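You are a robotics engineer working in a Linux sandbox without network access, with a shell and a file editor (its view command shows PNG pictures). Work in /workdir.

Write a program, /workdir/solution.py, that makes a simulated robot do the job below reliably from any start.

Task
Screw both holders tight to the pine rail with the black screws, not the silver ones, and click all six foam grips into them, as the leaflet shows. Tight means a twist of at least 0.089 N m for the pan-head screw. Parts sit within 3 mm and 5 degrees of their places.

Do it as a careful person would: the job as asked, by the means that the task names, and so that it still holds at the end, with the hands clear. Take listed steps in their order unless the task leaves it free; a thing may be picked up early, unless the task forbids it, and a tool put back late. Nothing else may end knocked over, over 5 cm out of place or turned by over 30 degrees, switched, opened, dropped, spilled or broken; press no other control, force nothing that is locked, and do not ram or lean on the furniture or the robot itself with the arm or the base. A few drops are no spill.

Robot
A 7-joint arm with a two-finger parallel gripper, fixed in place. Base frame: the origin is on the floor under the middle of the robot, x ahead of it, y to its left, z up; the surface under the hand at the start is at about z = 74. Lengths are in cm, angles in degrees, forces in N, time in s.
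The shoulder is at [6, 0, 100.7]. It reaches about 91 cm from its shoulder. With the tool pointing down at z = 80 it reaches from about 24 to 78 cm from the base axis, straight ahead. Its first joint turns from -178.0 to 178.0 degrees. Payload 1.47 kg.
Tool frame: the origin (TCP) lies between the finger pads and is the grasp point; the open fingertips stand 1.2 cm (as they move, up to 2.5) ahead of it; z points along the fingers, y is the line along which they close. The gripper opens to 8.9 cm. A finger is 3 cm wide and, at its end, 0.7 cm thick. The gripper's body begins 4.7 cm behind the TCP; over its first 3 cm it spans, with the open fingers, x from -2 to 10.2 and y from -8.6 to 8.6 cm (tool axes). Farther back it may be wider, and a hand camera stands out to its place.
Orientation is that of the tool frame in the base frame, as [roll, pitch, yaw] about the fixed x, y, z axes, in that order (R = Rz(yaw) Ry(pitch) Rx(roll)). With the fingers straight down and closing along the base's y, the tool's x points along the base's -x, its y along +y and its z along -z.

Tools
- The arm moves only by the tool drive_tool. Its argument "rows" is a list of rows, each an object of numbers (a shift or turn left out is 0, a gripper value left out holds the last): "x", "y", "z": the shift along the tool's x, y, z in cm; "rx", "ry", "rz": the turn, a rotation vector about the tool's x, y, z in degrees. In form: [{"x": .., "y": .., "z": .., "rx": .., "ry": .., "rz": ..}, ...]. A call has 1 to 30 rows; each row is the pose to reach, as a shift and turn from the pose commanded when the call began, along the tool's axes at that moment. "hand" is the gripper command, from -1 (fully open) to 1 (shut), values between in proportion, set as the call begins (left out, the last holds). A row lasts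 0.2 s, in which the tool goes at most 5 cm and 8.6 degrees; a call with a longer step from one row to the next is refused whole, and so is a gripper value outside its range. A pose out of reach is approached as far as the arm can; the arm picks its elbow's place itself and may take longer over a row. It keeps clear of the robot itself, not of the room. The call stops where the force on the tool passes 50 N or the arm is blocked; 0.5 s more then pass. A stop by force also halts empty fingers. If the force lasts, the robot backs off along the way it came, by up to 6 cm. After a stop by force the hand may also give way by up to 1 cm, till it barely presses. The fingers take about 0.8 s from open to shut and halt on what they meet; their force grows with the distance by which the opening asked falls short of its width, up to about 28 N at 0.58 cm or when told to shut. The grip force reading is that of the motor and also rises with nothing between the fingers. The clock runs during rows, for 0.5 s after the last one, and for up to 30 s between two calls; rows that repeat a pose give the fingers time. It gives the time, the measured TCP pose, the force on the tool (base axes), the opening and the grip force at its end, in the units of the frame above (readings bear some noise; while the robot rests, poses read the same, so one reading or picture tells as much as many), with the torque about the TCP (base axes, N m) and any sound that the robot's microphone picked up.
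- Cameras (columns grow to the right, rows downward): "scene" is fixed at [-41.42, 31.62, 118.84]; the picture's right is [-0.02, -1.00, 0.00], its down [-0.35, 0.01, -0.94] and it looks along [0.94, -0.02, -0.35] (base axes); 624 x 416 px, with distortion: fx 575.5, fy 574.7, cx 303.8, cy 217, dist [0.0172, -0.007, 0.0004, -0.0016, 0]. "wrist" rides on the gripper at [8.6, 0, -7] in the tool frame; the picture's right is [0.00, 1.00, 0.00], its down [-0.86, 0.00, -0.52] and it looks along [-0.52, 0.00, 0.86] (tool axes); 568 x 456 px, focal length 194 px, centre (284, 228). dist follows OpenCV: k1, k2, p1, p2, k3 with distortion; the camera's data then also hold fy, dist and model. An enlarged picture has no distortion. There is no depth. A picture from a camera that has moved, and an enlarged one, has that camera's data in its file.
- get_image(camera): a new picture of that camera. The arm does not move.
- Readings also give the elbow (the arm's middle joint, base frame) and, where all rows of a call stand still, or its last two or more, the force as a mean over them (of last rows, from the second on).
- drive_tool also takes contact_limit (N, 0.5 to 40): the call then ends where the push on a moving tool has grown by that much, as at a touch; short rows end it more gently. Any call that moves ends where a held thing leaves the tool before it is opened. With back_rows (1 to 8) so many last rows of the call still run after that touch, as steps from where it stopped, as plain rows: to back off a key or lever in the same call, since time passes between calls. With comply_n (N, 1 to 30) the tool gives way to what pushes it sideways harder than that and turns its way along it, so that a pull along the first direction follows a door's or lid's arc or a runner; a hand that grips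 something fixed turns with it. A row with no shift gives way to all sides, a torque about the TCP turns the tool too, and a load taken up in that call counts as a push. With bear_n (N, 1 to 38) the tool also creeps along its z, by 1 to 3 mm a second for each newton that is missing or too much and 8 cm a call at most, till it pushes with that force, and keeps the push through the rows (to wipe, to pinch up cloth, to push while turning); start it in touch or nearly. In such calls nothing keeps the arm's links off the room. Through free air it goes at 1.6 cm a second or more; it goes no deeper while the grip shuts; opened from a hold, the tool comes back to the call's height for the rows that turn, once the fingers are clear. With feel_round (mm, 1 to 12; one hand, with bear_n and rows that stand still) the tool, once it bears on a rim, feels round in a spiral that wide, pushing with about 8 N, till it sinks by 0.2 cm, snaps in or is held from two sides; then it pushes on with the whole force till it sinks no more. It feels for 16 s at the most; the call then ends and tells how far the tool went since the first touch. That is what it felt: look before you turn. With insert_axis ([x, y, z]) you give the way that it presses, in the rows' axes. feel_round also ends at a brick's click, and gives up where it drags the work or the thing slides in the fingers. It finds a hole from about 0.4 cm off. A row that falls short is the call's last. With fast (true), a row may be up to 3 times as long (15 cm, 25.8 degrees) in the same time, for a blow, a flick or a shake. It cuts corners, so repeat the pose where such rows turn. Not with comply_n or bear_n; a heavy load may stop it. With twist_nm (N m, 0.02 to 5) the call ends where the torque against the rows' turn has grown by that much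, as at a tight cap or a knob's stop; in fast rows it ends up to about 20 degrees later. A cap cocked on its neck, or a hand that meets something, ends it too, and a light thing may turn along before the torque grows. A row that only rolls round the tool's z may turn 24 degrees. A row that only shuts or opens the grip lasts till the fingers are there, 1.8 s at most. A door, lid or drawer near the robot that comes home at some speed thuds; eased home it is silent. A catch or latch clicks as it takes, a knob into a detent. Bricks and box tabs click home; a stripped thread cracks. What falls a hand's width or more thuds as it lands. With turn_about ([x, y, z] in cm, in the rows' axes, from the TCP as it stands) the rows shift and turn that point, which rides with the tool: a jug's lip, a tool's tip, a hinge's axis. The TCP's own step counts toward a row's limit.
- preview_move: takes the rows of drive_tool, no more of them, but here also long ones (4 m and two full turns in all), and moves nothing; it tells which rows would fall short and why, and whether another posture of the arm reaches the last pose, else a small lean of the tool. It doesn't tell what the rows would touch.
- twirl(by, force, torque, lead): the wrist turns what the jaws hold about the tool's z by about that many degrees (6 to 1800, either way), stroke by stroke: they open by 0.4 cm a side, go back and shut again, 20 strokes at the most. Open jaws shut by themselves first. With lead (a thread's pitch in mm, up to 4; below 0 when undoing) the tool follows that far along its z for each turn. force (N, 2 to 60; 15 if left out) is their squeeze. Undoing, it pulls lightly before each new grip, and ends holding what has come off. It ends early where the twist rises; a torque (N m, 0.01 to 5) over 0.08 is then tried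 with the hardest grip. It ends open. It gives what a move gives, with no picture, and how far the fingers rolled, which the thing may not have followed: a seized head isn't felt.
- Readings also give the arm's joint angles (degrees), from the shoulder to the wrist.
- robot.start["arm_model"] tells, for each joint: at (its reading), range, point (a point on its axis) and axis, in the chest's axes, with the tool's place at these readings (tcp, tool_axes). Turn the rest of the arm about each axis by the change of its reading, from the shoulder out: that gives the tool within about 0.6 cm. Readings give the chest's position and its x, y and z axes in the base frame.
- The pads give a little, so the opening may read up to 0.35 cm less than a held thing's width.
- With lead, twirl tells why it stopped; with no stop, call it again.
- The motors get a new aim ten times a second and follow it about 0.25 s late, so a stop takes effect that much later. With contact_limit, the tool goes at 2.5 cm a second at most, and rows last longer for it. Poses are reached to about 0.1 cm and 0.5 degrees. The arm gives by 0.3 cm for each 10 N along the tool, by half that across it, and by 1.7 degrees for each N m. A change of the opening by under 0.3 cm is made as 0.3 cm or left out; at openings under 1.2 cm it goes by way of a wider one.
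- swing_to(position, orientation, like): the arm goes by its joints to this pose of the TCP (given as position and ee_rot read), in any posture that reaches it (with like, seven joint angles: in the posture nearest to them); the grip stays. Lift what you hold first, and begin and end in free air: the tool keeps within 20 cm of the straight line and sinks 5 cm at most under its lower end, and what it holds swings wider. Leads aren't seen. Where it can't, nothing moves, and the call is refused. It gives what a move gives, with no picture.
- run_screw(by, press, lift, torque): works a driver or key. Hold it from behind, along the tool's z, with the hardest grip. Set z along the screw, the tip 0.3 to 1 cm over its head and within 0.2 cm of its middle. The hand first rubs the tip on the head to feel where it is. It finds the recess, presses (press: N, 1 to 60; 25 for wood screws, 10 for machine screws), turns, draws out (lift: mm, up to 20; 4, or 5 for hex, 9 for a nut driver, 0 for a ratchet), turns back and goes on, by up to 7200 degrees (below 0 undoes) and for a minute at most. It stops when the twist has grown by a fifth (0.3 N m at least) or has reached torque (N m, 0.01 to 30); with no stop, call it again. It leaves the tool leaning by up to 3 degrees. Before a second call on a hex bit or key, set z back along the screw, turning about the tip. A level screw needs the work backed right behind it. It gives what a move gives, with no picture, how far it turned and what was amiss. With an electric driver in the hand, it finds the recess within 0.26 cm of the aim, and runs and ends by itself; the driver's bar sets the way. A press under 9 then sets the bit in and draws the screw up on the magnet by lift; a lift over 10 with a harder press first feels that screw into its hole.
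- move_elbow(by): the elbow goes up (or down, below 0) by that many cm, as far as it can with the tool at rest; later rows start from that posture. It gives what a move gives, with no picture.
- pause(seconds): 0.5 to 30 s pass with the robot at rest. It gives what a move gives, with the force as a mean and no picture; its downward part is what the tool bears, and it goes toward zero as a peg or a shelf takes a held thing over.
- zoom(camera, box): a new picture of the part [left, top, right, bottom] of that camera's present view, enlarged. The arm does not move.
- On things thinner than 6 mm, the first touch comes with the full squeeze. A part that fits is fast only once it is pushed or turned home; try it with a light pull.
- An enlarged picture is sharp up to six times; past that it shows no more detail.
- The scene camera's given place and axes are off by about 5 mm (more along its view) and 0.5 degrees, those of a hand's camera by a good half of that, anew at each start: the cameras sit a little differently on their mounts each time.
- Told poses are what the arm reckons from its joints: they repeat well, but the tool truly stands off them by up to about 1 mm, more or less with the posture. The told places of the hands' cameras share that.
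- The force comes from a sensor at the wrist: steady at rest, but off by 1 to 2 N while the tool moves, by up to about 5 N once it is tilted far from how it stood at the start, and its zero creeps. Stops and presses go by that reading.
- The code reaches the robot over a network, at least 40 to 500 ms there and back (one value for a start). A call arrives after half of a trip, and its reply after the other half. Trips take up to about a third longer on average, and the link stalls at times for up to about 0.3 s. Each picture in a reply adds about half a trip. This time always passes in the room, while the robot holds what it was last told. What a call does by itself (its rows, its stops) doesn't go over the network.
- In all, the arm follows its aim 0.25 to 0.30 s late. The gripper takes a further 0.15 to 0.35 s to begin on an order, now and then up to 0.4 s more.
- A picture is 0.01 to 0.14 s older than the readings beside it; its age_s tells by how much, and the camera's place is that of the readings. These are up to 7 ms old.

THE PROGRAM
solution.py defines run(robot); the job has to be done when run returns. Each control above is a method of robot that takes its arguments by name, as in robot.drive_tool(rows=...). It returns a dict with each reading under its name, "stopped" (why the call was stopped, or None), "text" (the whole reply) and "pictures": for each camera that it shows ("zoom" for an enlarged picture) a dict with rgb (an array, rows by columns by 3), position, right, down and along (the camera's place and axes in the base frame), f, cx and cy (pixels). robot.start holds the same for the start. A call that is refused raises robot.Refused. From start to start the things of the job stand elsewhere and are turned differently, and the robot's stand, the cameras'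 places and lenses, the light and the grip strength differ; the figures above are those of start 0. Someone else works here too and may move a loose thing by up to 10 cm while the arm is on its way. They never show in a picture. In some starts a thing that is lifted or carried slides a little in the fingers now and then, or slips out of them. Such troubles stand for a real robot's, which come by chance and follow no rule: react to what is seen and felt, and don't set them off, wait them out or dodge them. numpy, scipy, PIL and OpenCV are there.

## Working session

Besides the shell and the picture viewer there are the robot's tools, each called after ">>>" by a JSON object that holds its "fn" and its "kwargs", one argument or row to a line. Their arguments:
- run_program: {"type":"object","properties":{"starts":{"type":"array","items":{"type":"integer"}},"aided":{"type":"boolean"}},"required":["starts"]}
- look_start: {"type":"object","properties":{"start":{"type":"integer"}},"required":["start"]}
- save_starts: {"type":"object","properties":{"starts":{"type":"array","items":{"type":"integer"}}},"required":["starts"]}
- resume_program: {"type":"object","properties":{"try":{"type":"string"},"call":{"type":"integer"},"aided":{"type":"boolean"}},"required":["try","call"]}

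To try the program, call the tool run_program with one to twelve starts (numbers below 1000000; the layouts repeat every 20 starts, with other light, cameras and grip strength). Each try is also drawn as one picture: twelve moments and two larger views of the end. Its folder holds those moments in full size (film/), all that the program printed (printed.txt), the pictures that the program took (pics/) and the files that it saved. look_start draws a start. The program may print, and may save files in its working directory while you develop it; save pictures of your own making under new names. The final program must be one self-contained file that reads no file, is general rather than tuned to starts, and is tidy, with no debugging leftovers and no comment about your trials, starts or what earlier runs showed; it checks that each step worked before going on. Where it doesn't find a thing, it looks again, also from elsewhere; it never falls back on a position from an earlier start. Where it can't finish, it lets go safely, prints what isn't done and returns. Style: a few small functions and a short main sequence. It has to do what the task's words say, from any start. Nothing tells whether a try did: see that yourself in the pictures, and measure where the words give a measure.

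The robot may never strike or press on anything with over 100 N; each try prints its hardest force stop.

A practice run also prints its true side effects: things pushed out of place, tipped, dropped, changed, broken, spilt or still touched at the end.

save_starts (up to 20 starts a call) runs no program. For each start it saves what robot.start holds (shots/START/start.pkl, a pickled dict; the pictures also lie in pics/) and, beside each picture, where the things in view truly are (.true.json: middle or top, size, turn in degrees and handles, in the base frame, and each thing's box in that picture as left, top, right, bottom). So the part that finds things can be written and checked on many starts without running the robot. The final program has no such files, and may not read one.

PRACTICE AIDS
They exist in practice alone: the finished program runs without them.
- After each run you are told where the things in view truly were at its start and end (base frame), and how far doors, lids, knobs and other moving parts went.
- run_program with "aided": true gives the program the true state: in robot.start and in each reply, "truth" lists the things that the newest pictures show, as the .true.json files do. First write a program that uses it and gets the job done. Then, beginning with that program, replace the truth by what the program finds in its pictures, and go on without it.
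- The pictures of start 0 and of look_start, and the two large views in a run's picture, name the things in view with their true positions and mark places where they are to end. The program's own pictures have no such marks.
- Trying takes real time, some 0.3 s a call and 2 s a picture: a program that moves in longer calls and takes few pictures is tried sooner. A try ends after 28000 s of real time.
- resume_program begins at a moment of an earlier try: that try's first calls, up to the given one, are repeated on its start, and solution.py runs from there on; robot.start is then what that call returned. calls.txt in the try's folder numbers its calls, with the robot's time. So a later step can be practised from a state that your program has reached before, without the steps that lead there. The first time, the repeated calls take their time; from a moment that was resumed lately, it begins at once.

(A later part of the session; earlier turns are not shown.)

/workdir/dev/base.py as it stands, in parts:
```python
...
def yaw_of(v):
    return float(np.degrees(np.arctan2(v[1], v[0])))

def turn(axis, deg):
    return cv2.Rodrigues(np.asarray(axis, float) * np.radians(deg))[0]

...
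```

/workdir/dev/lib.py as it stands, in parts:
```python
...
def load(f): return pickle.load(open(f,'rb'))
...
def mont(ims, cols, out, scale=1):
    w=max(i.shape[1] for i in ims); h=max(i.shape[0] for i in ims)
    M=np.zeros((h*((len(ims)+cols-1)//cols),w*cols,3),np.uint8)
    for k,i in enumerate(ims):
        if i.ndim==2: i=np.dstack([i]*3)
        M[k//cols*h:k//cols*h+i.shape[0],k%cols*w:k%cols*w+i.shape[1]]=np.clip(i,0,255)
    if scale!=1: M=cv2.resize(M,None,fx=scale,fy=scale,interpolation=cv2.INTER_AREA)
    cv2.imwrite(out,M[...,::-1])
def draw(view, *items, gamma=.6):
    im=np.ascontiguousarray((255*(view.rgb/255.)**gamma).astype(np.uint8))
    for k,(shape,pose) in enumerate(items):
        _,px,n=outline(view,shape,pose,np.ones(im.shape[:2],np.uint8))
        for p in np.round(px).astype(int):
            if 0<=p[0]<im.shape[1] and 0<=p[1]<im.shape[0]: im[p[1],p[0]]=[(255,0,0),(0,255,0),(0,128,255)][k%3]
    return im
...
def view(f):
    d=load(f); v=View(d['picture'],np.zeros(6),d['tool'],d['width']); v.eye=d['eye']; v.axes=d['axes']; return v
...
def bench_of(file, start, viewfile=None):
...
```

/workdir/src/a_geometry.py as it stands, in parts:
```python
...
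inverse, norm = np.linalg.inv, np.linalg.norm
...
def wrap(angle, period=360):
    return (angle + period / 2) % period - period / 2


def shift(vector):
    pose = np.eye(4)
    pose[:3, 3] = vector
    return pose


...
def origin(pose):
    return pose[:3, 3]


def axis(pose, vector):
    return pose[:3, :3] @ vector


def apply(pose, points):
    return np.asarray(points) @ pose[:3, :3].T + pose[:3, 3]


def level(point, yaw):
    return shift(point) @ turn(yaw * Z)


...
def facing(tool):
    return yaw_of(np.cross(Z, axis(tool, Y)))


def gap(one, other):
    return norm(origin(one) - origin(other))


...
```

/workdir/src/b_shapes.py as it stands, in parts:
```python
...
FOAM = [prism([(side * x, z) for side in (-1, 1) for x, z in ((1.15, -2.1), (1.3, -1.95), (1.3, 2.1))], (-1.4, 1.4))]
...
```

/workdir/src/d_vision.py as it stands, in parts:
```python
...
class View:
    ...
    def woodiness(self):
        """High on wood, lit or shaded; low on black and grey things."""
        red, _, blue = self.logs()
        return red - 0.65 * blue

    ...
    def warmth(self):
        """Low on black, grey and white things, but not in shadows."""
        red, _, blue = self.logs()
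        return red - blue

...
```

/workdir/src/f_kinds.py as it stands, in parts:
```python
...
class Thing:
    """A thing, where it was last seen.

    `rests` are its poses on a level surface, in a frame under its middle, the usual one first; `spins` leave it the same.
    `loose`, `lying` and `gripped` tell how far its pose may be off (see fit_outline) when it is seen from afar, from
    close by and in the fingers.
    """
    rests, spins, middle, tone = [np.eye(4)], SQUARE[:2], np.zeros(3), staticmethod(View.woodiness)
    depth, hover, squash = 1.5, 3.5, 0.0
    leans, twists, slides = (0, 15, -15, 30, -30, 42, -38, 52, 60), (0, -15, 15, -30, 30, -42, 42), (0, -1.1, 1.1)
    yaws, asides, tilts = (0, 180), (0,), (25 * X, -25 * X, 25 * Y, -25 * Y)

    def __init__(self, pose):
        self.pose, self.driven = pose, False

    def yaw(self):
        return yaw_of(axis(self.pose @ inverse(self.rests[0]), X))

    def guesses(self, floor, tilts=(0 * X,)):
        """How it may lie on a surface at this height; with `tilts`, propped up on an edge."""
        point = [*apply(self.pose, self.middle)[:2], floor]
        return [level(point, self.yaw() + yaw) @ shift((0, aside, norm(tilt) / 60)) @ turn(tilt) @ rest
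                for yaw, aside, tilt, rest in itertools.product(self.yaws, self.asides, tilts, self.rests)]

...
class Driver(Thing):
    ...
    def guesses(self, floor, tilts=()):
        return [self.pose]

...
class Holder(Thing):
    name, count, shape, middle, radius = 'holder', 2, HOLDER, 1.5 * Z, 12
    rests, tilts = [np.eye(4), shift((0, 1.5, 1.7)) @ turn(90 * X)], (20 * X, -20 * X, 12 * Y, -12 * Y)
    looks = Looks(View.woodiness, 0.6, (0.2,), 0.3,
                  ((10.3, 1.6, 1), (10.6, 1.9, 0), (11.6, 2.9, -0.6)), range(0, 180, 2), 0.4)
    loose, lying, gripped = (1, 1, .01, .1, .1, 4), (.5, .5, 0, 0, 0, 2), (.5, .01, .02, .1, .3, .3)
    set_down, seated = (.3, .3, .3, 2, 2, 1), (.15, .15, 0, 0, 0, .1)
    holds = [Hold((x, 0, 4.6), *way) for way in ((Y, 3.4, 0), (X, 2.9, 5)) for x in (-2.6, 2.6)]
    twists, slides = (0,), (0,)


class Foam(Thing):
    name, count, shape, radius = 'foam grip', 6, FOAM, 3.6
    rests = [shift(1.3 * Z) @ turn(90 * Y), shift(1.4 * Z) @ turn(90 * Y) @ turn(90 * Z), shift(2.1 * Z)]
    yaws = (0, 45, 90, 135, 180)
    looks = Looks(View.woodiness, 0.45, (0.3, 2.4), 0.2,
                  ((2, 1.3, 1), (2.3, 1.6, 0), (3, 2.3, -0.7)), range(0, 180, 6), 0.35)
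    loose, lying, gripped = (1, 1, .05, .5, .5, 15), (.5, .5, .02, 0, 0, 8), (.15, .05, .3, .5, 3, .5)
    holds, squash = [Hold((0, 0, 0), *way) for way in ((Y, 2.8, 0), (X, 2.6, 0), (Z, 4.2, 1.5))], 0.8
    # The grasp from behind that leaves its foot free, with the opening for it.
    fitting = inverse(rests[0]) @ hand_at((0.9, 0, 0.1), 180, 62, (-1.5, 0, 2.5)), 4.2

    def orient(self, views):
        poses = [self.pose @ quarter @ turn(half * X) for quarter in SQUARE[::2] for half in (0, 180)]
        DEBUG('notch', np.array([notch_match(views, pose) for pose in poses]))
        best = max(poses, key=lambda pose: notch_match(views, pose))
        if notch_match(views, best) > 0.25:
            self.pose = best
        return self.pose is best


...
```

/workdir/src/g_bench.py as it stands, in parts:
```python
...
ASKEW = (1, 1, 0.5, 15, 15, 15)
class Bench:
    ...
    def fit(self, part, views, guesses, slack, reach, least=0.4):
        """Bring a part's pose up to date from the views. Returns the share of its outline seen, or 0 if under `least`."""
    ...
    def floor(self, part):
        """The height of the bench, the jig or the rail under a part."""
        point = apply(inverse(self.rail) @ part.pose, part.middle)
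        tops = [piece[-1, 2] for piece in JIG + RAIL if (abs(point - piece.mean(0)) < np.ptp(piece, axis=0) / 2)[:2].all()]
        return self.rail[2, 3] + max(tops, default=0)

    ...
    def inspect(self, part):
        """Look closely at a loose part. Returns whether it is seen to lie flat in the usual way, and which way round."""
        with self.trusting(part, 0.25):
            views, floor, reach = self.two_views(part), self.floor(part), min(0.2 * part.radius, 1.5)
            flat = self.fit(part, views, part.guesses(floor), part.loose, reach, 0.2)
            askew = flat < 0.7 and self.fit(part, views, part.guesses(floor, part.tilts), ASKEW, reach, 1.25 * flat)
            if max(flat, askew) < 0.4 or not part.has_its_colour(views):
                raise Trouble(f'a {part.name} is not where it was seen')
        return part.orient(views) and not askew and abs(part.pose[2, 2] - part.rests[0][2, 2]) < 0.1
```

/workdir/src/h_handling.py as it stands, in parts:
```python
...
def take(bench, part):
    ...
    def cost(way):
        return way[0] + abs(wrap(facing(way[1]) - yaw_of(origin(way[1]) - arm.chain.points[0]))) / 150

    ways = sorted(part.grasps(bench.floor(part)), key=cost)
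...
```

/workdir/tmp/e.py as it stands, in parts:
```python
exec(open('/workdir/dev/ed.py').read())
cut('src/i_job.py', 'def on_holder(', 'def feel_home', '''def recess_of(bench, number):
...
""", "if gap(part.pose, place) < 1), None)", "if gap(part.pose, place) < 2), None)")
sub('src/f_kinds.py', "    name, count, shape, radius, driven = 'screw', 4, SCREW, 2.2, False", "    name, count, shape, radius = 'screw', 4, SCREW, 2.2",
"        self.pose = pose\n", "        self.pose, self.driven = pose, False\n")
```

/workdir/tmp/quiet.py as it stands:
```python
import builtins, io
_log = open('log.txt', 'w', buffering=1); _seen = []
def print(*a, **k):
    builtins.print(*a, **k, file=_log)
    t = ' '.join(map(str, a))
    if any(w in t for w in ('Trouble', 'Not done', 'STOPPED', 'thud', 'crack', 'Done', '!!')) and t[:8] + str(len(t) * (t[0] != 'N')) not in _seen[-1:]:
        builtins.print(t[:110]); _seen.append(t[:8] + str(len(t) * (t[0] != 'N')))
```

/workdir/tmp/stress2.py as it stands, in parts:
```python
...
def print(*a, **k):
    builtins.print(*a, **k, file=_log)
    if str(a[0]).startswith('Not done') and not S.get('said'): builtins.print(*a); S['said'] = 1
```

```bash
cd /workdir && sed -n 84,150p runs/144_start152/log.txt | cut -c1-150 | grep -v "scores\|^survey"; sed -n 90,140p dev/dbg.py; cat dev/rs.py dev/mk.sh
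```

```text
  fit 440 holder 2 0.25 [-0.22  0.62 -0.  ] [ 0.  0. -7.] err [ 0.03 -0.19 -0.39] tilt 90 yaw -20
  fit 440 holder 2 0.71 [-0.11 -3.31  3.36] [ -5. 122. 118.] err [-0.03  0.16 -0.1 ] tilt 90 yaw -20
  take holder 4.9 0 False 2.9 4.5 [ 0.17  0.47 -0.87]
  fit 443 holder 1 0.88 [-0.02 -0.    0.05] [ 0. -0.  0.] err [-0.07  0.12 -0.1 ] tilt 90 yaw -20
  lowered 2.68
Trouble: the fingers met something beside a holder.
  fit 493 holder 2 0.24 [-0.2   0.62 -0.  ] [ 0.  0. -7.] err [ 0.01 -0.18 -0.39] tilt 90 yaw -20
  fit 493 holder 2 0.69 [-0.12 -3.32  3.35] [ -4. 122. 119.] err [-0.05  0.17 -0.1 ] tilt 90 yaw -20
  take holder 5.5 0 False 2.9 4.5 [ 0.23  0.63 -0.74]
  fit 497 holder 1 0.9 [-0.02 -0.    0.07] [ 0. -0.  0.] err [-0.09  0.11 -0.1 ] tilt 90 yaw -20
  lowered 2.73
Trouble: the fingers met something beside a holder.
  fit 548 holder 2 0.27 [-0.02  0.62 -0.  ] [ 0.  0. -8.] err [ 0.04 -0.24 -0.39] tilt 90 yaw -21
  fit 548 holder 2 0.67 [-0.07 -3.31  3.35] [ -5. 122. 119.] err [-0.04  0.11 -0.11] tilt 90 yaw -21
  take holder 4.9 0 False 2.9 4.5 [ 0.17  0.47 -0.87]
  fit 551 holder 1 0.87 [-0.04 -0.01  0.07] [ 0. -0.  0.] err [-0.12  0.06 -0.11] tilt 90 yaw -21
  lowered 2.67
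Trouble: the fingers met something beside a holder.
  fit 600 holder 2 0.25 [ 0.05  0.7  -0.  ] [ 0.  0. -6.] err [ 0.03 -0.21 -0.39] tilt 90 yaw -19
  fit 600 holder 2 0.43 [-0.3  -0.17 -0.52] [-8.  5. -1.] err [ 0.   -0.45 -0.95] tilt 90 yaw -19
  take holder -1.6 0 False 3.4 5.0 [ 0.  0. -1.]
  fit 603 holder 1 0.12 [-0.11  0.26  0.03] [ 0.  0. -0.] err [ 0.03 -0.73 -0.95] tilt 90 yaw -19
Trouble: a holder has been moved.
  fit 650 holder 2 0.27 [ 0.02  0.67 -0.  ] [ 0.  0. -6.] err [ 0.06 -0.19 -0.39] tilt 90 yaw -19
  fit 650 holder 2 0.7 [-0.08 -3.32  3.37] [ -5. 122. 118.] err [-0.02  0.17 -0.1 ] tilt 90 yaw -19
  take holder 4.9 0 False 2.9 4.5 [ 0.16  0.47 -0.87]
  fit 654 holder 1 0.84 [-0.03 -0.    0.06] [ 0. -0.  0.] err [-0.08  0.13 -0.1 ] tilt 90 yaw -19
  lowered 2.73
Trouble: the fingers met something beside a holder.
Not done: seat holder 0
Not done: seat holder 1
Not done: start screw 0 -9.3
Not done: start screw 0 9.3
Not done: start screw 1 -9.3
Not done: start screw 1 9.3
Not done: drive screw 0 -9.3
Not done: drive screw 0 9.3
Not done: drive screw 1 -9.3
        if KEEP: pickle.dump((type(part).__name__, part.pose, pose, state(b)), open(f'pose{n:04d}.pkl', 'wb'))
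        d = inverse(part.pose) @ pose
        if 'fit' not in QUIET or share < .5: print('  fit', n, part.name[:6], len(views) if b.held is not part else 'H', round(share, 2), origin(d), turn_of(d).round(), true_error(b, part, pose))
    elif tag == 'stage':
        b = a[0]
        print('STAGE', *a[1:], 'call', b.arm.robot.calls, 'time', b.arm.robot.t, 'cpu', round(time.process_time()))
        pickle.dump(state(b), open(f'stage{b.arm.robot.calls}.pkl', 'wb'))
    elif tag == 'tip':
        b, place = a
        p = b.arm.pose @ inverse(b.grasp)
        overlay(f'tip{b.arm.robot.calls:04d}', keep(f'tip{b.arm.robot.calls:04d}', b.arm.look(origin(p) + Z, 3)), (BIT, p), (SCREW, place))
    elif tag == 'slide':
        b, shape, pose, off, match = a
        n = b.arm.robot.calls; name = ('tip' if shape is BIT else 'head' if shape is SCREW_HEAD else 'hole') + f'{n:04d}'
        overlay(name, b.arm.last, (shape, pose), (shape, shift(off) @ pose))
        if KEEP: keep(name, b.arm.last); pickle.dump(pose, open('p' + name + '.pkl', 'wb'))
        if 'slide' not in QUIET or match < .33 or norm(off) > .25: print(' ', name, off[:2], round(match, 2))
    elif tag == 'inhand':
        b, place = a
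        print('  inhand', true_error(b, b.held, b.arm.pose @ inverse(b.grasp)), b.span)
    elif tag == 'foam':
        b, place = a
        overlay(f'foam{b.arm.robot.calls:04d}', b.arm.look(origin(place) + 2 * Z, 4), (FOAM, place))
        print('  foam', true_error(b, Foam(place), place))
    elif tag not in QUIET: print(' ', tag, *[np.round(x, 2) if isinstance(x, (float, np.floating)) else x for x in a])
QUIET = ['hole']
KEEP = True
SCORES = []
def tr(b, *names):
    T = truth(b.arm)
    for t in T:
        if any(t['name'].startswith(n) for n in names) and 'centre' in t: print('   T', t['name'][:8], apply(inverse(b.rail), t['centre']), t.get('yaw'), t.get('tilt'))
# rs.py RUN/pkl 'code' [RUN/pkl 'code' ...] builds a resume program
import sys, re
out = "QUIET = ['hole', 'scores', 'notch', 'lowered', 'ease', 'pressing', 'slide', 'fit', 'inhand', 'entry', 'touch', 'top', 'socket']\nCASES = []\n"
for f, code in zip(sys.argv[1::2], sys.argv[2::2]):
    run, name = f.split('/'); n = int(re.sub(r'\D', '', name))
    t = [float(l.split()[2]) for l in open(f'/workdir/runs/{run}/trace.txt') if int(l.split()[0]) <= n][-1]
    out += f"CASES.append(({t}, '/workdir/runs/{f}.pkl', {code!r}))\n"; print(run, n, t)
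out += """def run(robot):
    _, f, code = min(CASES, key=lambda c: abs(c[0] - robot.start['time_s']))
    b = restore(robot, f); a = b.arm
    exec(code, dict(globals(), b=b, a=a))
"""
import glob
open('/workdir/solution.py', 'w').write(''.join(open(f).read() for f in sorted(glob.glob('/workdir/src/*.py')) + ['/workdir/dev/dbg.py']) + out)
#!/bin/bash
cd /workdir && cat src/*.py dev/dbg.py tmp/quiet.py $1 > solution.py && cd tmp && python -c "
import sys; sys.path.insert(0,'/workdir'); import solution"
```

```bash
cd /workdir && cat > tmp/t1.py <<'E'
exec(open('/workdir/dev/lib.py').read())
import itertools
R='/workdir/runs/144_start151/'
for n in (1140,1227):
    kind,p0,p1,st=load(R+f'pose{n:04d}.pkl')
    b=bench_of(R+f'pose{n:04d}.pkl',151)
    part=[p for p in b.loose if type(p).__name__==kind][0]
    views=[view(R+f'fit{n:04d}_{k}.pkl') for k in (0,1)]
    print(origin(inverse(b.rail)@p0), b.floor(part)-74)
    res=[]
    for dy,z,yaw in itertools.product((0,0.5,1,1.5),(0,0.3,0.6),(0,90)):
        for rest in part.rests[:2]:
            g=b.rail@level((*(origin(inverse(b.rail)@p0)[:2]+(0,dy)),z),yaw)@rest
            part.pose=p0
            s=b.fit(part,views,[g],ASKEW,0.72,0)
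            res.append((s,dy,z,yaw,part.pose))
    res.sort(key=lambda r:-r[0])
    for r in res[:5]: print(round(r[0],2),r[1:4],origin(inverse(b.rail)@r[4]),axis(inverse(b.rail)@r[4],X),axis(inverse(b.rail)@r[4],Z))
    if n==1140:
        ims=[draw(v,(FOAM,res[0][4])) for v in views]+[np.uint8(np.clip((v.woodiness()-1.2)*200,0,255)) for v in views]+[np.uint8(np.clip((v.warmth()+.1)*400,0,255)) for v in views]
        mont(ims,3,'/workdir/tmp/a.png',.7)
E
python tmp/t1.py
```

```text
[ 1.3 -8.3  1.3] -0.03286257934557568
0.42 (0.5, 0, 0) [ 1.09 -7.34  1.83] [0.1  0.95 0.29] [ 0.99 -0.09 -0.04]
0.41 (0.5, 0.6, 0) [ 1.08 -7.34  1.83] [0.1  0.95 0.29] [ 0.99 -0.09 -0.04]
0.41 (0.5, 0.3, 0) [ 1.09 -7.34  1.83] [0.1  0.95 0.29] [ 0.99 -0.09 -0.04]
0.41 (1, 0.3, 0) [ 1.08 -7.34  1.83] [0.1  0.95 0.29] [ 1.   -0.09 -0.04]
0.41 (1, 0.6, 0) [ 1.08 -7.34  1.83] [0.1  0.95 0.29] [ 1.   -0.09 -0.04]
[ 1.1 -8.3  1.3] -0.03286257934557568
0.41 (0.5, 0.6, 0) [ 1.08 -7.34  1.81] [0.1  0.95 0.29] [ 1.   -0.09 -0.03]
0.41 (1.5, 0.6, 0) [ 1.13 -7.33  1.83] [-0.02  0.24 -0.97] [ 0.99 -0.09 -0.05]
0.4 (0.5, 0, 0) [ 1.12 -7.33  1.83] [-0.02  0.24 -0.97] [ 0.99 -0.09 -0.05]
0.4 (0.5, 0.3, 0) [ 1.12 -7.33  1.83] [-0.02  0.24 -0.97] [ 0.99 -0.09 -0.05]
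0.4 (1, 0, 0) [ 1.14 -7.33  1.81] [-0.02  0.24 -0.97] [ 0.99 -0.09 -0.04]
```

View /workdir/tmp/a.png

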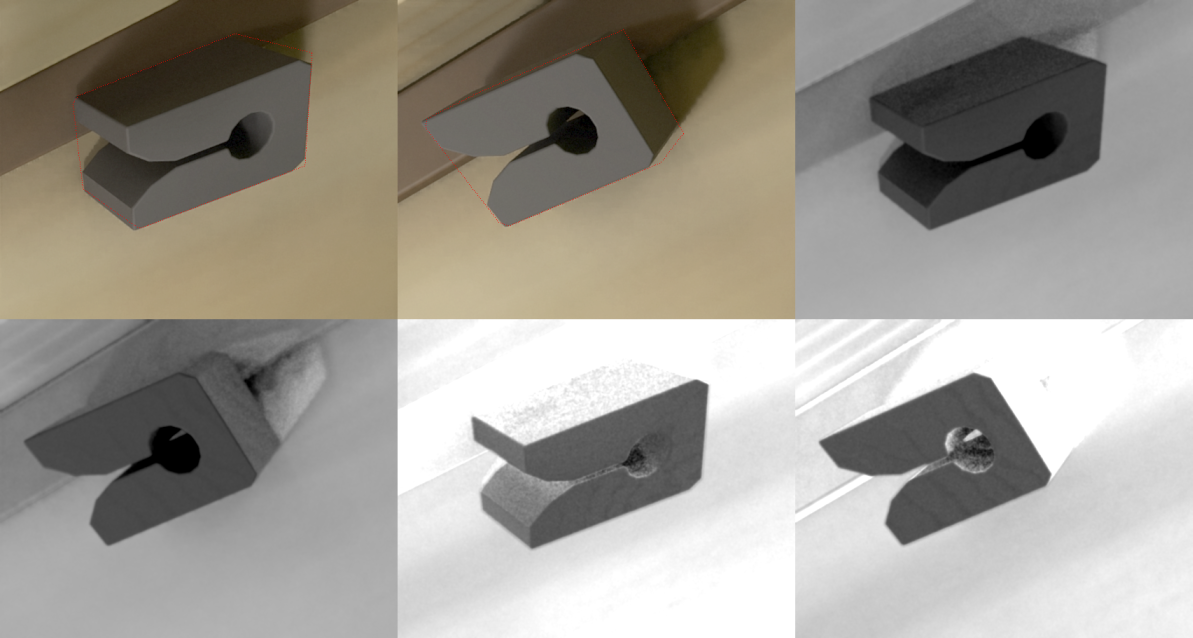

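```bash
cd /workdir && nproc && cat > tmp/t2.py <<'E'
exec(open('/workdir/dev/lib.py').read())
import itertools, re, os
from multiprocessing import Pool
cv2.setNumThreads(1)
cases={}
for f in glob.glob('/workdir/runs/1[1-4]*_start*/log.txt'):
    d=os.path.dirname(f)
    for l in open(f):
        m=re.match(r'\s+fit (\d+) (holder|foam g|screw) 2 ([\d.]+) .*err \[(.*?)\] tilt (\S+)',l)
        if m and os.path.exists(f'{d}/pose{int(m[1]):04d}.pkl') and os.path.exists(f'{d}/fit{int(m[1]):04d}_1.pkl'):
            cases.setdefault((d,int(m[1])),[]).append((m[2],float(m[3]),np.array(m[4].split(),float),m[5]))
hard=[(k,v) for k,v in cases.items() if max(x[1] for x in v)<0.55]
print(len(cases),len(hard))
C=dict(Holder=3,Foam=0,Screw=-.79)
NUDGES=[(0,.8,.4),(0,-.8,.4),(.8,0,.4),(-.8,0,.4),(0,0,1.5)]
def one(c):
    (d,n),v=c
    try:
        kind,p0,p1,st=load(f'{d}/pose{n:04d}.pkl')
        b=bench_of(f'{d}/pose{n:04d}.pkl',int(d.split('start')[1]))
    except Exception as e: return None
    part=min([p for p in b.loose if type(p).__name__==kind],key=lambda p:gap(p.pose,p0))
    views=[view(f'{d}/fit{n:04d}_{k}.pkl') for k in (0,1)]
    true=apply(p1,C[kind]*Z)-axis(b.rail,v[-1][2])
    part.pose=p0; floor=b.floor(part); reach=min(.2*part.radius,1.5)
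    t=time.process_time()
    s=b.fit(part,views,[shift(axis(b.rail,o))@g for o in NUDGES for g in part.guesses(floor)],ASKEW,reach,0)
    best=max(v,key=lambda x:x[1])
    return kind,d.split('/')[-1],n,best[1],norm(best[2]),s,norm(apply(part.pose,C[kind]*Z)-true),time.process_time()-t,v[0][3]
if __name__=='__main__':
    with Pool(6) as p: res=[r for r in p.map(one,[h for h in hard if h[1][0][0]!='screw']) if r]
    for r in sorted(res,key=lambda r:(r[0],r[5])): print('%s %s %d old %.2f err %.1f new %.2f err %.1f t %.1f tilt %s'%r)
E
OMP_NUM_THREADS=1 timeout 550 python tmp/t2.py | head -110
```

```text
2
1643 67
Foam 121_start89 862 old 0.00 err 15.5 new 0.00 err 14.6 t 2.4 tilt 0
Foam 144_start151 1185 old 0.00 err 30.3 new 0.00 err 31.0 t 2.1 tilt 0
Foam 144_start151 1570 old 0.00 err 30.5 new 0.00 err 31.1 t 1.8 tilt 0
Foam 144_start151 1440 old 0.03 err 30.8 new 0.04 err 30.9 t 2.1 tilt 0
Foam 144_start151 1400 old 0.05 err 30.7 new 0.04 err 30.7 t 2.2 tilt 0
Foam 144_start151 1271 old 0.10 err 30.5 new 0.09 err 30.5 t 2.0 tilt 0
Foam 110_start75 814 old 0.39 err 38.6 new 0.39 err 38.2 t 3.7 tilt 97
Foam 110_start75 630 old 0.41 err 0.4 new 0.44 err 0.1 t 4.5 tilt 97
Foam 110_start75 950 old 0.42 err 0.4 new 0.44 err 0.2 t 4.1 tilt 97
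Foam 110_start75 994 old 0.44 err 37.7 new 0.45 err 36.7 t 3.6 tilt 97
Foam 110_start75 724 old 0.41 err 37.4 new 0.46 err 36.8 t 3.7 tilt 97
Foam 110_start75 1036 old 0.43 err 0.4 new 0.46 err 0.1 t 4.2 tilt 97
Foam 110_start75 908 old 0.41 err 0.4 new 0.47 err 0.2 t 4.3 tilt 97
Foam 110_start75 865 old 0.44 err 37.2 new 0.47 err 36.2 t 3.3 tilt 97
Foam 144_start151 1227 old 0.25 err 0.7 new 0.47 err 0.0 t 4.1 tilt 88
Foam 110_start75 1082 old 0.45 err 37.4 new 0.47 err 36.8 t 3.8 tilt 97
Foam 110_start75 675 old 0.41 err 0.4 new 0.47 err 0.2 t 4.4 tilt 97
Foam 110_start75 766 old 0.43 err 0.4 new 0.48 err 0.1 t 4.1 tilt 97
Foam 144_start151 1354 old 0.30 err 0.3 new 0.48 err 0.1 t 4.3 tilt 88
Foam 144_start151 1310 old 0.28 err 0.5 new 0.49 err 0.0 t 4.1 tilt 88
Foam 144_start151 1480 old 0.21 err 0.9 new 0.49 err 0.0 t 4.1 tilt 88
Foam 144_start151 1140 old 0.27 err 0.5 new 0.51 err 0.0 t 4.1 tilt 88
Foam 144_start151 1525 old 0.27 err 0.5 new 0.53 err 0.0 t 3.9 tilt 88
Foam 116_start79 568 old 0.53 err 0.2 new 0.53 err 0.2 t 4.4 tilt 90
Foam 116_start79 623 old 0.54 err 0.2 new 0.54 err 0.2 t 4.4 tilt 90
Foam 144_start159 515 old 0.50 err 0.1 new 0.54 err 0.2 t 3.9 tilt 74
Foam 144_start150 671 old 0.54 err 0.1 new 0.54 err 0.1 t 3.6 tilt 101
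Holder 121_start98 100 old 0.24 err 7.1 new 0.17 err 6.7 t 1.3 tilt 0
Holder 144_start152 340 old 0.17 err 9.5 new 0.22 err 10.3 t 1.3 tilt 90
Holder 128_start210 278 old 0.40 err 3.4 new 0.43 err 2.9 t 1.3 tilt 90
Holder 121_start83 204 old 0.48 err 0.1 new 0.49 err 0.1 t 1.3 tilt 0
Holder 128_start210 434 old 0.52 err 2.6 new 0.50 err 2.7 t 1.4 tilt 0
Holder 116_start78 159 old 0.53 err 0.1 new 0.50 err 0.1 t 1.4 tilt 0
Holder 144_start157 282 old 0.44 err 5.3 new 0.51 err 5.2 t 1.4 tilt 14
Holder 121_start92 110 old 0.48 err 0.0 new 0.51 err 1.8 t 1.4 tilt 0
Holder 144_start151 324 old 0.50 err 5.2 new 0.52 err 5.2 t 1.3 tilt 0
Holder 134_start141 175 old 0.46 err 0.1 new 0.55 err 0.1 t 1.4 tilt 0
Holder 144_start152 600 old 0.43 err 1.1 new 0.67 err 0.2 t 1.3 tilt 90
Holder 144_start152 240 old 0.42 err 1.1 new 0.69 err 0.1 t 1.4 tilt 90
Holder 144_start152 290 old 0.43 err 1.0 new 0.70 err 0.1 t 1.4 tilt 90
Holder 144_start152 193 old 0.49 err 0.2 new 0.71 err 0.2 t 1.3 tilt 90
```

```bash
cd /workdir && cat dev/ed.py && python - <<'E'
exec(open('/workdir/dev/ed.py').read())
import re
def rep(f,a,b):
    s=open(f).read(); assert s.count(a)==1,(f,a,s.count(a)); open(f,'w').write(s.replace(a,b))
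rep('src/g_bench.py',"""            flat = self.fit(part, views, part.guesses(floor), part.loose, reach, 0.2)
            askew = flat < 0.7 and self.fit(part, views, part.guesses(floor, part.tilts), ASKEW, reach, 1.25 * flat)
""","""            guesses, axes = part.guesses(floor), turn(part.yaw() * Z)
            nudged = [shift(axis(axes, nudge)) @ guess for nudge in part.nudges for guess in guesses]
            flat = self.fit(part, views, guesses, part.loose, reach, 0.2)
            askew = flat < 0.7 and self.fit(part, views, part.guesses(floor, part.tilts), ASKEW, reach, 1.25 * flat)
            if nudged and max(flat, askew) < 0.55:
                askew = self.fit(part, views, nudged, ASKEW, reach, 1.25 * max(flat, askew)) or askew
""")
rep('src/f_kinds.py',"""    yaws, asides, tilts = (0, 180), (0,), (25 * X, -25 * X, 25 * Y, -25 * Y)
""","""    yaws, asides, tilts, nudges = (0, 180), (0,), (25 * X, -25 * X, 25 * Y, -25 * Y), ()
""")
rep('src/f_kinds.py',"""    twists, slides = (0,), (0,)
""","""    twists, slides, nudges = (0,), (0,), [1.5 * Z] + [x * X for x in (-5.2, -2.6, 2.6, 5.2)]
""")
rep('src/f_kinds.py',"""    yaws = (0, 45, 90, 135, 180)
""","""    yaws, nudges = (0, 45, 90, 135, 180), [1.5 * Z] + [0.8 * way + 0.4 * Z for way in (X, -X, Y, -Y)]
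""")
rep('src/f_kinds.py',"""    close by and in the fingers.
""","""    close by and in the fingers. `yaws`, `asides`, `tilts` and `nudges` vary a first guess at its pose; `leans`, `twists`
    and `slides` vary a grasp.
""")
rep('src/h_handling.py',"""        return way[0] + abs(wrap(facing(way[1]) - yaw_of(origin(way[1]) - arm.chain.points[0]))) / 150
""","""        balks = sum(gap(way[1], pose) < 2 for pose in bench.balked)
        return way[0] + 2 * balks + abs(wrap(facing(way[1]) - yaw_of(origin(way[1]) - arm.chain.points[0]))) / 150
""")
E
cat > tmp/t3.py <<'E'
src=open('/workdir/tmp/t2.py').read()
src=src.replace("s=b.fit(part,views,[shift(axis(b.rail,o))@g for o in NUDGES for g in part.guesses(floor)],ASKEW,reach,0)","""b.two_views=lambda p:views; b.doubts=[]; b.held=None
    try: s=float(b.inspect(part))
    except Trouble: s=-1""").replace('Pool(6)','Pool(2)').replace("h[1][0][0]!='screw'","h[1][0][0]!='screw' and '110_' not in h[0][0]")
exec(src)
E
OMP_NUM_THREADS=1 timeout 550 python tmp/t3.py | head -110
```

```text
def sub(f, *pairs):
    f = '/workdir/' + f; s = open(f).read()
    for a, b in zip(pairs[::2], pairs[1::2]):
        assert a in s, (f, a)
        s = s.replace(a, b)
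    open(f, 'w').write(s)
def cut(f, start, end, new):
    f = '/workdir/' + f; s = open(f).read(); a = s.index(start); b = s.index(end, a + 1) if end else len(s)
    open(f, 'w').write(s[:a] + new + s[b:])
1643 67
Foam 121_start89 862 old 0.00 err 15.5 new -1.00 err 15.0 t 4.8 tilt 0
Foam 144_start151 1185 old 0.00 err 30.3 new -1.00 err 30.1 t 4.0 tilt 0
Foam 144_start151 1271 old 0.10 err 30.5 new -1.00 err 30.5 t 3.8 tilt 0
Foam 144_start151 1400 old 0.05 err 30.7 new -1.00 err 30.7 t 3.7 tilt 0
Foam 144_start151 1440 old 0.03 err 30.8 new -1.00 err 32.0 t 3.7 tilt 0
Foam 144_start151 1570 old 0.00 err 30.5 new -1.00 err 31.2 t 3.8 tilt 0
Foam 144_start159 515 old 0.50 err 0.1 new 0.00 err 0.1 t 3.5 tilt 74
Foam 144_start150 671 old 0.54 err 0.1 new 0.00 err 0.1 t 7.0 tilt 101
Foam 144_start151 1140 old 0.27 err 0.5 new 0.00 err 0.0 t 7.6 tilt 88
Foam 144_start151 1227 old 0.25 err 0.7 new 0.00 err 0.0 t 7.5 tilt 88
Foam 144_start151 1310 old 0.28 err 0.5 new 0.00 err 0.0 t 7.6 tilt 88
Foam 144_start151 1354 old 0.30 err 0.3 new 0.00 err 0.1 t 7.6 tilt 88
Foam 144_start151 1480 old 0.21 err 0.9 new 0.00 err 0.0 t 7.4 tilt 88
Foam 144_start151 1525 old 0.27 err 0.5 new 0.00 err 0.0 t 7.5 tilt 88
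Foam 116_start79 568 old 0.53 err 0.2 new 1.00 err 0.2 t 7.9 tilt 90
Foam 116_start79 623 old 0.54 err 0.2 new 1.00 err 0.2 t 8.0 tilt 90
Holder 144_start152 340 old 0.17 err 9.5 new -1.00 err 9.5 t 2.3 tilt 90
Holder 121_start98 100 old 0.24 err 7.1 new -1.00 err 7.1 t 2.3 tilt 0
Holder 128_start210 278 old 0.40 err 3.4 new -1.00 err 2.9 t 2.3 tilt 90
Holder 144_start157 282 old 0.44 err 5.3 new 0.00 err 0.1 t 2.5 tilt 14
Holder 134_start141 175 old 0.46 err 0.1 new 0.00 err 3.5 t 2.4 tilt 0
Holder 144_start152 193 old 0.49 err 0.2 new 0.00 err 0.2 t 1.2 tilt 90
Holder 144_start152 240 old 0.42 err 1.1 new 0.00 err 0.1 t 1.3 tilt 90
Holder 144_start152 290 old 0.43 err 1.0 new 0.00 err 0.1 t 1.3 tilt 90
Holder 144_start152 600 old 0.43 err 1.1 new 0.00 err 0.2 t 1.2 tilt 90
Holder 128_start210 434 old 0.52 err 2.6 new 0.00 err 0.1 t 2.6 tilt 0
Holder 144_start151 324 old 0.50 err 5.2 new 0.00 err 0.1 t 2.5 tilt 0
Holder 116_start78 159 old 0.53 err 0.1 new 1.00 err 0.3 t 2.4 tilt 0
Holder 121_start83 204 old 0.48 err 0.1 new 1.00 err 0.3 t 1.2 tilt 0
Holder 121_start92 110 old 0.48 err 0.0 new 1.00 err 0.3 t 2.5 tilt 0
```

```bash
cd /workdir && dev/mk.sh tmp/stress2.py && df -h /workdir | tail -1
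```

```text
/dev/vda        252G   25G   57G  30% /
```

>>> {"fn": "run_program", "kwargs": {
  "starts": [151,152,160,161,162,163],
  "aided": true
}}

```text
start 151: the program ran to its end; ended at 2156 s after 1510 calls; force stops 1, the hardest at 52 N; side effects: none; picture: runs/145_start151/film.png
truly, at the start (base frame, cm): three-slot holder middle [40.9, 25.6, 77.0], turned -42.0 degrees; three-slot holder middle [55.7, 7.4, 77.0], turned 6.0 degrees; foam grip middle [37.7, 60.2, 75.3], turned -104.0 degrees; foam grip middle [42.3, 53.2, 75.3], turned -104.0 degrees; foam grip middle [37.4, 43.4, 75.3], turned -120.0 degrees; foam grip middle [40.2, 33.2, 75.3], turned -133.0 degrees; foam grip middle [40.4, 15.8, 75.3], turned 116.0 degrees; foam grip middle [68.1, 34.2, 75.3], turned 105.0 degrees; pan-head screw middle [60.8, -5.7, 74.3], turned 150.0 degrees; pan-head screw middle [70.5, -14.2, 74.3], turned -16.0 degrees; pan-head screw middle [65.9, 12.1, 74.7], turned -107.0 degrees; boxed screw middle [26.8, 37.8, 74.7], turned -147.0 degrees; boxed screw middle [23.7, 40.2, 74.7], turned -88.0 degrees; boxed screw middle [24.9, 35.9, 74.7], turned 85.0 degrees; screw carton middle [24.3, 38.0, 74.8], turned -41.0 degrees; boxed screw middle [22.0, 38.5, 74.7], turned -102.0 degrees
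truly, at the end (base frame, cm): three-slot holder middle [55.0, 32.7, 80.5], turned -45.0 degrees; three-slot holder middle [71.3, 16.5, 80.5], turned -45.0 degrees; foam grip middle [74.2, 12.7, 84.6], turned 141.0 degrees; foam grip middle [71.3, 16.5, 81.2], turned 136.0 degrees; foam grip middle [67.6, 20.1, 81.2], turned -45.0 degrees; foam grip middle [51.3, 36.4, 81.2], turned 135.0 degrees; foam grip middle [58.7, 29.0, 81.2], turned 135.0 degrees; foam grip middle [55.0, 32.7, 81.2], turned -45.0 degrees; pan-head screw middle [60.8, -5.7, 74.3], turned 150.0 degrees; pan-head screw middle [70.5, -14.2, 74.3], turned -16.0 degrees; pan-head screw middle [64.9, -9.3, 74.3], turned -159.0 degrees; pan-head screw middle [67.5, 0.8, 74.3], turned 102.0 degrees; rack top rail middle [63.1, 24.5, 75.9], turned -45.0 degrees; screw block middle [76.2, -9.8, 75.1], turned -45.0 degrees; leaflet middle [76.8, 47.9, 87.3], turned -39.0 degrees; boxed screw middle [26.8, 37.8, 74.7], turned -147.0 degrees
truly, parts that move: way bar (green end pushed in: it drives in; red: o slides from -5 (shut) to 5 (open) mm: 5 at the start, 5 to 5 on the way, 5 at the end; electric cross screwdriver shaft turns from 0 (shut) to 360 (open) degrees: 0 at the start, 0 to 0 on the way, 0 at the end
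Not done: fit foam 1 5.2

start 152: the program ran to its end; ended at 2030 s after 1134 calls; force stops 0; side effects: none; picture: runs/145_start152/film.png
truly, at the start (base frame, cm): three-slot holder middle [33.5, 29.8, 77.0], turned 64.0 degrees; three-slot holder middle [43.5, 20.1, 77.0], turned -147.0 degrees; foam grip middle [17.5, 65.0, 75.3], turned -100.0 degrees; foam grip middle [18.6, 37.7, 75.3], turned -66.0 degrees; foam grip middle [27.5, 46.1, 75.3], turned -49.0 degrees; foam grip middle [45.1, 57.0, 75.3], turned 72.0 degrees; foam grip middle [16.6, 45.7, 75.3], turned -115.0 degrees; foam grip middle [20.3, 78.7, 75.3], turned -137.0 degrees; pan-head screw middle [50.0, 14.5, 74.3], turned -53.0 degrees; rack top rail middle [49.0, 38.7, 75.9], turned -45.0 degrees; electric cross screwdriver middle [73.9, 13.0, 89.9], turned -56.0 degrees; leaflet middle [71.4, 56.0, 87.3], turned -53.0 degrees; boxed screw middle [12.7, 52.0, 74.7], turned -147.0 degrees; boxed screw middle [10.8, 50.0, 74.7], turned 85.0 degrees; way bar (green end pushed in: it drives in; red: o middle [73.5, 12.7, 84.8], slid to 0.5 (shut -0.5, open 0.5)
truly, at the end (base frame, cm): three-slot holder middle [40.9, 46.8, 80.5], turned 135.0 degrees; three-slot holder middle [57.2, 30.5, 80.5], turned 135.0 degrees; foam grip middle [57.2, 30.5, 81.2], turned -44.0 degrees; foam grip middle [44.5, 43.1, 81.2], turned -45.0 degrees; foam grip middle [37.2, 50.4, 81.2], turned 135.0 degrees; foam grip middle [40.9, 46.8, 81.2], turned 135.0 degrees; foam grip middle [53.5, 34.2, 81.2], turned 135.0 degrees; foam grip middle [60.8, 26.8, 81.2], turned -45.0 degrees; pan-head screw middle [71.9, -7.5, 74.3], turned -29.0 degrees; pan-head screw middle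 [50.0, 14.5, 74.3], turned -53.0 degrees; pan-head screw middle [57.6, -2.7, 74.3], turned -117.0 degrees; pan-head screw middle [58.1, 15.2, 74.3], turned -101.0 degrees; rack top rail middle [49.0, 38.7, 75.9], turned -45.0 degrees; electric cross screwdriver middle [73.9, 13.0, 89.9], turned -56.0 degrees; way bar (green end pushed in: it drives in; red: o middle [73.5, 12.7, 84.8], slid to 0.5 (shut -0.5, open 0.5); screw block middle [62.1, 4.4, 75.1], turned -45.0 degrees
truly, parts that move: way bar (green end pushed in: it drives in; red: o slides from -5 (shut) to 5 (open) mm: 5 at the start, 5 to 5 on the way, 5 at the end; electric cross screwdriver shaft turns from 0 (shut) to 360 (open) degrees: 0 at the start, 0 to 0 on the way, 0 at the end

start 160: the program ran to its end; ended at 1619 s after 959 calls; force stops 0; side effects: none; picture: runs/145_start160/film.png
truly, at the start (base frame, cm): three-slot holder middle [35.6, 22.0, 77.0], turned -33.0 degrees; three-slot holder middle [53.5, 1.1, 77.0], turned -88.0 degrees; foam grip middle [34.1, 44.5, 75.3], turned 52.0 degrees; foam grip middle [30.5, 54.1, 75.3], turned -176.0 degrees; foam grip middle [20.9, 54.9, 75.3], turned 51.0 degrees; foam grip middle [57.0, 49.4, 75.3], turned -62.0 degrees; foam grip middle [48.2, 50.4, 75.3], turned 104.0 degrees; foam grip middle [37.4, 50.3, 75.3], turned 106.0 degrees; pan-head screw middle [76.5, -9.3, 74.3], turned -127.0 degrees; pan-head screw middle [72.6, -2.2, 74.3], turned -126.0 degrees; pan-head screw middle [72.2, -6.0, 74.3], turned 178.0 degrees; pan-head screw middle [61.9, -6.8, 74.3], turned -173.0 degrees; boxed screw middle [18.5, 34.9, 74.7], turned -102.0 degrees; boxed screw middle [20.2, 36.6, 74.7], turned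 -88.0 degrees; boxed screw middle [21.4, 32.4, 74.7], turned 85.0 degrees; screw carton middle [20.7, 34.4, 74.8], turned -41.0 degrees
truly, at the end (base frame, cm): three-slot holder middle [51.5, 29.1, 80.5], turned -45.0 degrees; three-slot holder middle [67.7, 12.9, 80.5], turned -45.0 degrees; foam grip middle [55.2, 25.4, 81.2], turned -44.0 degrees; foam grip middle [67.7, 12.9, 81.2], turned 135.0 degrees; foam grip middle [71.3, 9.2, 81.2], turned -45.0 degrees; foam grip middle [51.5, 29.1, 81.2], turned -45.0 degrees; foam grip middle [47.8, 32.8, 81.2], turned 135.0 degrees; foam grip middle [64.0, 16.6, 81.2], turned -45.0 degrees; pan-head screw middle [76.5, -9.3, 74.3], turned -127.0 degrees; pan-head screw middle [64.1, -2.9, 74.3], turned -47.0 degrees; pan-head screw middle [72.2, -6.0, 74.3], turned 178.0 degrees; pan-head screw middle [61.9, -6.8, 74.3], turned -173.0 degrees; rack top rail middle [59.6, 21.0, 75.9], turned -45.0 degrees; screw block middle [72.7, -13.3, 75.1], turned -45.0 degrees; leaflet middle [81.9, 37.1, 87.3], turned -36.0 degrees; electric cross screwdriver middle [89.0, -6.3, 89.9], turned -16.0 degrees
truly, parts that move: way bar (green end pushed in: it drives in; red: o slides from -5 (shut) to 5 (open) mm: 5 at the start, 5 to 5 on the way, 5 at the end; electric cross screwdriver shaft turns from 0 (shut) to 360 (open) degrees: 0 at the start, 0 to 0 on the way, 0 at the end

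start 161: the program ran to its end; ended at 1630 s after 883 calls; force stops 0; side effects: none; picture: runs/145_start161/film.png
truly, at the start (base frame, cm): three-slot holder middle [26.2, 31.8, 77.0], turned -53.0 degrees; three-slot holder middle [39.4, 31.9, 77.0], turned 129.0 degrees; foam grip middle [11.0, 62.4, 75.3], turned 130.0 degrees; foam grip middle [31.0, 66.1, 75.3], turned 146.0 degrees; foam grip middle [51.7, 49.0, 75.3], turned 110.0 degrees; foam grip middle [37.4, 60.7, 75.3], turned -138.0 degrees; foam grip middle [25.5, 71.4, 75.3], turned -171.0 degrees; foam grip middle [23.8, 61.9, 75.3], turned 165.0 degrees; pan-head screw middle [54.4, 7.6, 74.4], turned -102.0 degrees; pan-head screw middle [53.5, 17.7, 74.3], turned -113.0 degrees; pan-head screw middle [56.3, 1.8, 74.3], turned -150.0 degrees; boxed screw middle [11.4, 49.1, 74.7], turned -102.0 degrees; boxed screw middle [13.1, 50.8, 74.7], turned -88.0 degrees; screw carton middle [13.6, 48.6, 74.8], turned -41.0 degrees; boxed screw middle [14.3, 46.5, 74.7], turned 85.0 degrees; boxed screw middle [16.2, 48.4, 74.7], turned -147.0 degrees
truly, at the end (base frame, cm): three-slot holder middle [60.6, 27.0, 80.5], turned -45.0 degrees; three-slot holder middle [44.5, 43.3, 80.5], turned 135.0 degrees; foam grip middle [64.3, 23.3, 81.2], turned 135.0 degrees; foam grip middle [48.1, 39.6, 81.2], turned -44.0 degrees; foam grip middle [40.8, 47.0, 81.2], turned -45.0 degrees; foam grip middle [44.5, 43.3, 81.2], turned 136.0 degrees; foam grip middle [60.6, 27.0, 81.2], turned -45.0 degrees; foam grip middle [57.0, 30.6, 81.2], turned -45.0 degrees; pan-head screw middle [54.4, 7.6, 74.4], turned -102.0 degrees; pan-head screw middle [53.5, 17.7, 74.3], turned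 -113.0 degrees; pan-head screw middle [56.3, 1.8, 74.3], turned -150.0 degrees; pan-head screw middle [58.7, 15.5, 74.3], turned -96.0 degrees; rack top rail middle [52.5, 35.1, 75.9], turned -45.0 degrees; leaflet middle [68.9, 52.8, 87.3], turned -44.0 degrees; electric cross screwdriver middle [82.7, 22.5, 89.9], turned -12.0 degrees; way bar (green end pushed in: it drives in; red: o middle [82.6, 22.1, 84.8], slid to 0.5 (shut -0.5, open 0.5)
truly, parts that move: way bar (green end pushed in: it drives in; red: o slides from -5 (shut) to 5 (open) mm: 5 at the start, 5 to 5 on the way, 5 at the end; electric cross screwdriver shaft turns from 0 (shut) to 360 (open) degrees: 0 at the start, 0 to 0 on the way, 0 at the end

start 162: the program ran to its end; ended at 1200 s after 644 calls; force stops 0; side effects: none; picture: runs/145_start162/film.png
truly, at the start (base frame, cm): three-slot holder middle [19.1, 37.3, 77.0], turned -141.0 degrees; three-slot holder middle [54.2, -6.0, 77.0], turned 148.0 degrees; foam grip middle [36.4, 57.6, 75.3], turned 141.0 degrees; foam grip middle [14.8, 73.1, 75.3], turned -152.0 degrees; foam grip middle [21.0, 55.1, 75.3], turned -117.0 degrees; foam grip middle [28.9, 58.7, 75.3], turned 142.0 degrees; foam grip middle [5.3, 52.5, 75.3], turned 41.0 degrees; foam grip middle [12.4, 61.5, 75.3], turned 0.0 degrees; pan-head screw middle [52.8, 10.9, 74.3], turned -112.0 degrees; boxed screw middle [7.9, 45.5, 74.7], turned -102.0 degrees; boxed screw middle [10.8, 43.0, 74.7], turned 85.0 degrees; boxed screw middle [9.5, 47.3, 74.7], turned -88.0 degrees; screw carton middle [10.1, 45.0, 74.8], turned -41.0 degrees; boxed screw middle [12.7, 44.9, 74.7], turned -147.0 degrees; folded teal t-shirt middle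 [-8.1, 73.5, 77.1], turned -44.0 degrees; folded teal t-shirt middle [-8.2, 74.0, 75.0], turned -46.0 degrees
truly, at the end (base frame, cm): three-slot holder middle [40.8, 39.7, 80.5], turned 135.0 degrees; three-slot holder middle [57.1, 23.5, 80.5], turned 135.0 degrees; foam grip middle [37.1, 43.4, 81.2], turned -45.0 degrees; foam grip middle [60.8, 19.8, 81.2], turned -45.0 degrees; foam grip middle [44.5, 36.1, 81.2], turned -45.0 degrees; foam grip middle [40.8, 39.7, 81.2], turned -45.0 degrees; foam grip middle [57.1, 23.5, 81.2], turned -45.0 degrees; foam grip middle [53.5, 27.2, 81.2], turned -45.0 degrees; pan-head screw middle [78.2, -5.1, 74.3], turned -161.0 degrees; pan-head screw middle [52.8, 10.9, 74.3], turned -112.0 degrees; pan-head screw middle [56.1, 4.6, 74.3], turned 15.0 degrees; pan-head screw middle [72.0, 5.4, 74.4], turned 115.0 degrees; rack top rail middle [49.0, 31.6, 75.9], turned -45.0 degrees; screw block middle [62.1, -2.7, 75.1], turned -45.0 degrees; leaflet middle [68.4, 51.2, 87.3], turned -50.0 degrees; electric cross screwdriver middle [80.6, 11.6, 89.9], turned -25.0 degrees
truly, parts that move: way bar (green end pushed in: it drives in; red: o slides from -5 (shut) to 5 (open) mm: 5 at the start, 5 to 5 on the way, 5 at the end; electric cross screwdriver shaft turns from 0 (shut) to 360 (open) degrees: 0 at the start, 0 to 0 on the way, 0 at the end

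start 163: the program ran to its end; ended at 1277 s after 783 calls; force stops 0; side effects: none; picture: runs/145_start163/film.png
truly, at the start (base frame, cm): three-slot holder middle [25.5, 46.1, 77.0], turned -40.0 degrees; three-slot holder middle [40.5, 24.8, 77.0], turned -50.0 degrees; foam grip middle [21.5, 63.9, 75.3], turned -144.0 degrees; foam grip middle [14.2, 68.7, 75.3], turned 173.0 degrees; foam grip middle [45.9, 63.1, 75.3], turned 40.0 degrees; foam grip middle [44.4, 70.5, 75.3], turned -167.0 degrees; foam grip middle [18.2, 42.0, 75.3], turned -41.0 degrees; foam grip middle [25.1, 36.4, 75.3], turned 52.0 degrees; pan-head screw middle [61.1, -3.5, 74.3], turned -72.0 degrees; pan-head screw middle [33.9, 20.3, 74.3], turned -174.0 degrees; boxed screw middle [7.2, 53.6, 74.7], turned 85.0 degrees; boxed screw middle [9.1, 55.5, 74.7], turned -147.0 degrees; screw carton middle [6.6, 55.6, 74.8], turned -41.0 degrees; boxed screw middle [4.4, 56.2, 74.7], turned -102.0 degrees; boxed screw middle [6.0, 57.9, 74.7], turned -88.0 degrees
truly, at the end (base frame, cm): three-slot holder middle [37.4, 50.3, 80.5], turned -45.0 degrees; three-slot holder middle [53.6, 34.1, 80.5], turned -45.0 degrees; foam grip middle [53.6, 34.1, 81.2], turned -45.0 degrees; foam grip middle [57.3, 30.4, 81.2], turned -45.0 degrees; foam grip middle [33.7, 54.0, 81.2], turned 135.0 degrees; foam grip middle [50.0, 37.7, 81.2], turned -45.0 degrees; foam grip middle [41.1, 46.7, 81.2], turned -44.0 degrees; foam grip middle [37.4, 50.3, 81.2], turned 135.0 degrees; pan-head screw middle [61.1, -3.5, 74.3], turned -72.0 degrees; pan-head screw middle [70.3, 3.3, 74.3], turned 36.0 degrees; pan-head screw middle [33.9, 20.3, 74.3], turned -174.0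 degrees; pan-head screw middle [71.5, 11.2, 74.3], turned -152.0 degrees; rack top rail middle [45.5, 42.2, 75.9], turned -45.0 degrees; electric cross screwdriver middle [74.4, 23.0, 89.9], turned -19.0 degrees; leaflet middle [70.2, 52.4, 87.3], turned -44.0 degrees; way bar (green end pushed in: it drives in; red: o middle [74.2, 22.5, 84.8], slid to 0.5 (shut -0.5, open 0.5)
truly, parts that move: way bar (green end pushed in: it drives in; red: o slides from -5 (shut) to 5 (open) mm: 5 at the start, 5 to 5 on the way, 5 at the end; electric cross screwdriver shaft turns from 0 (shut) to 360 (open) degrees: 0 at the start, 0 to 0 on the way, 0 at the end
```

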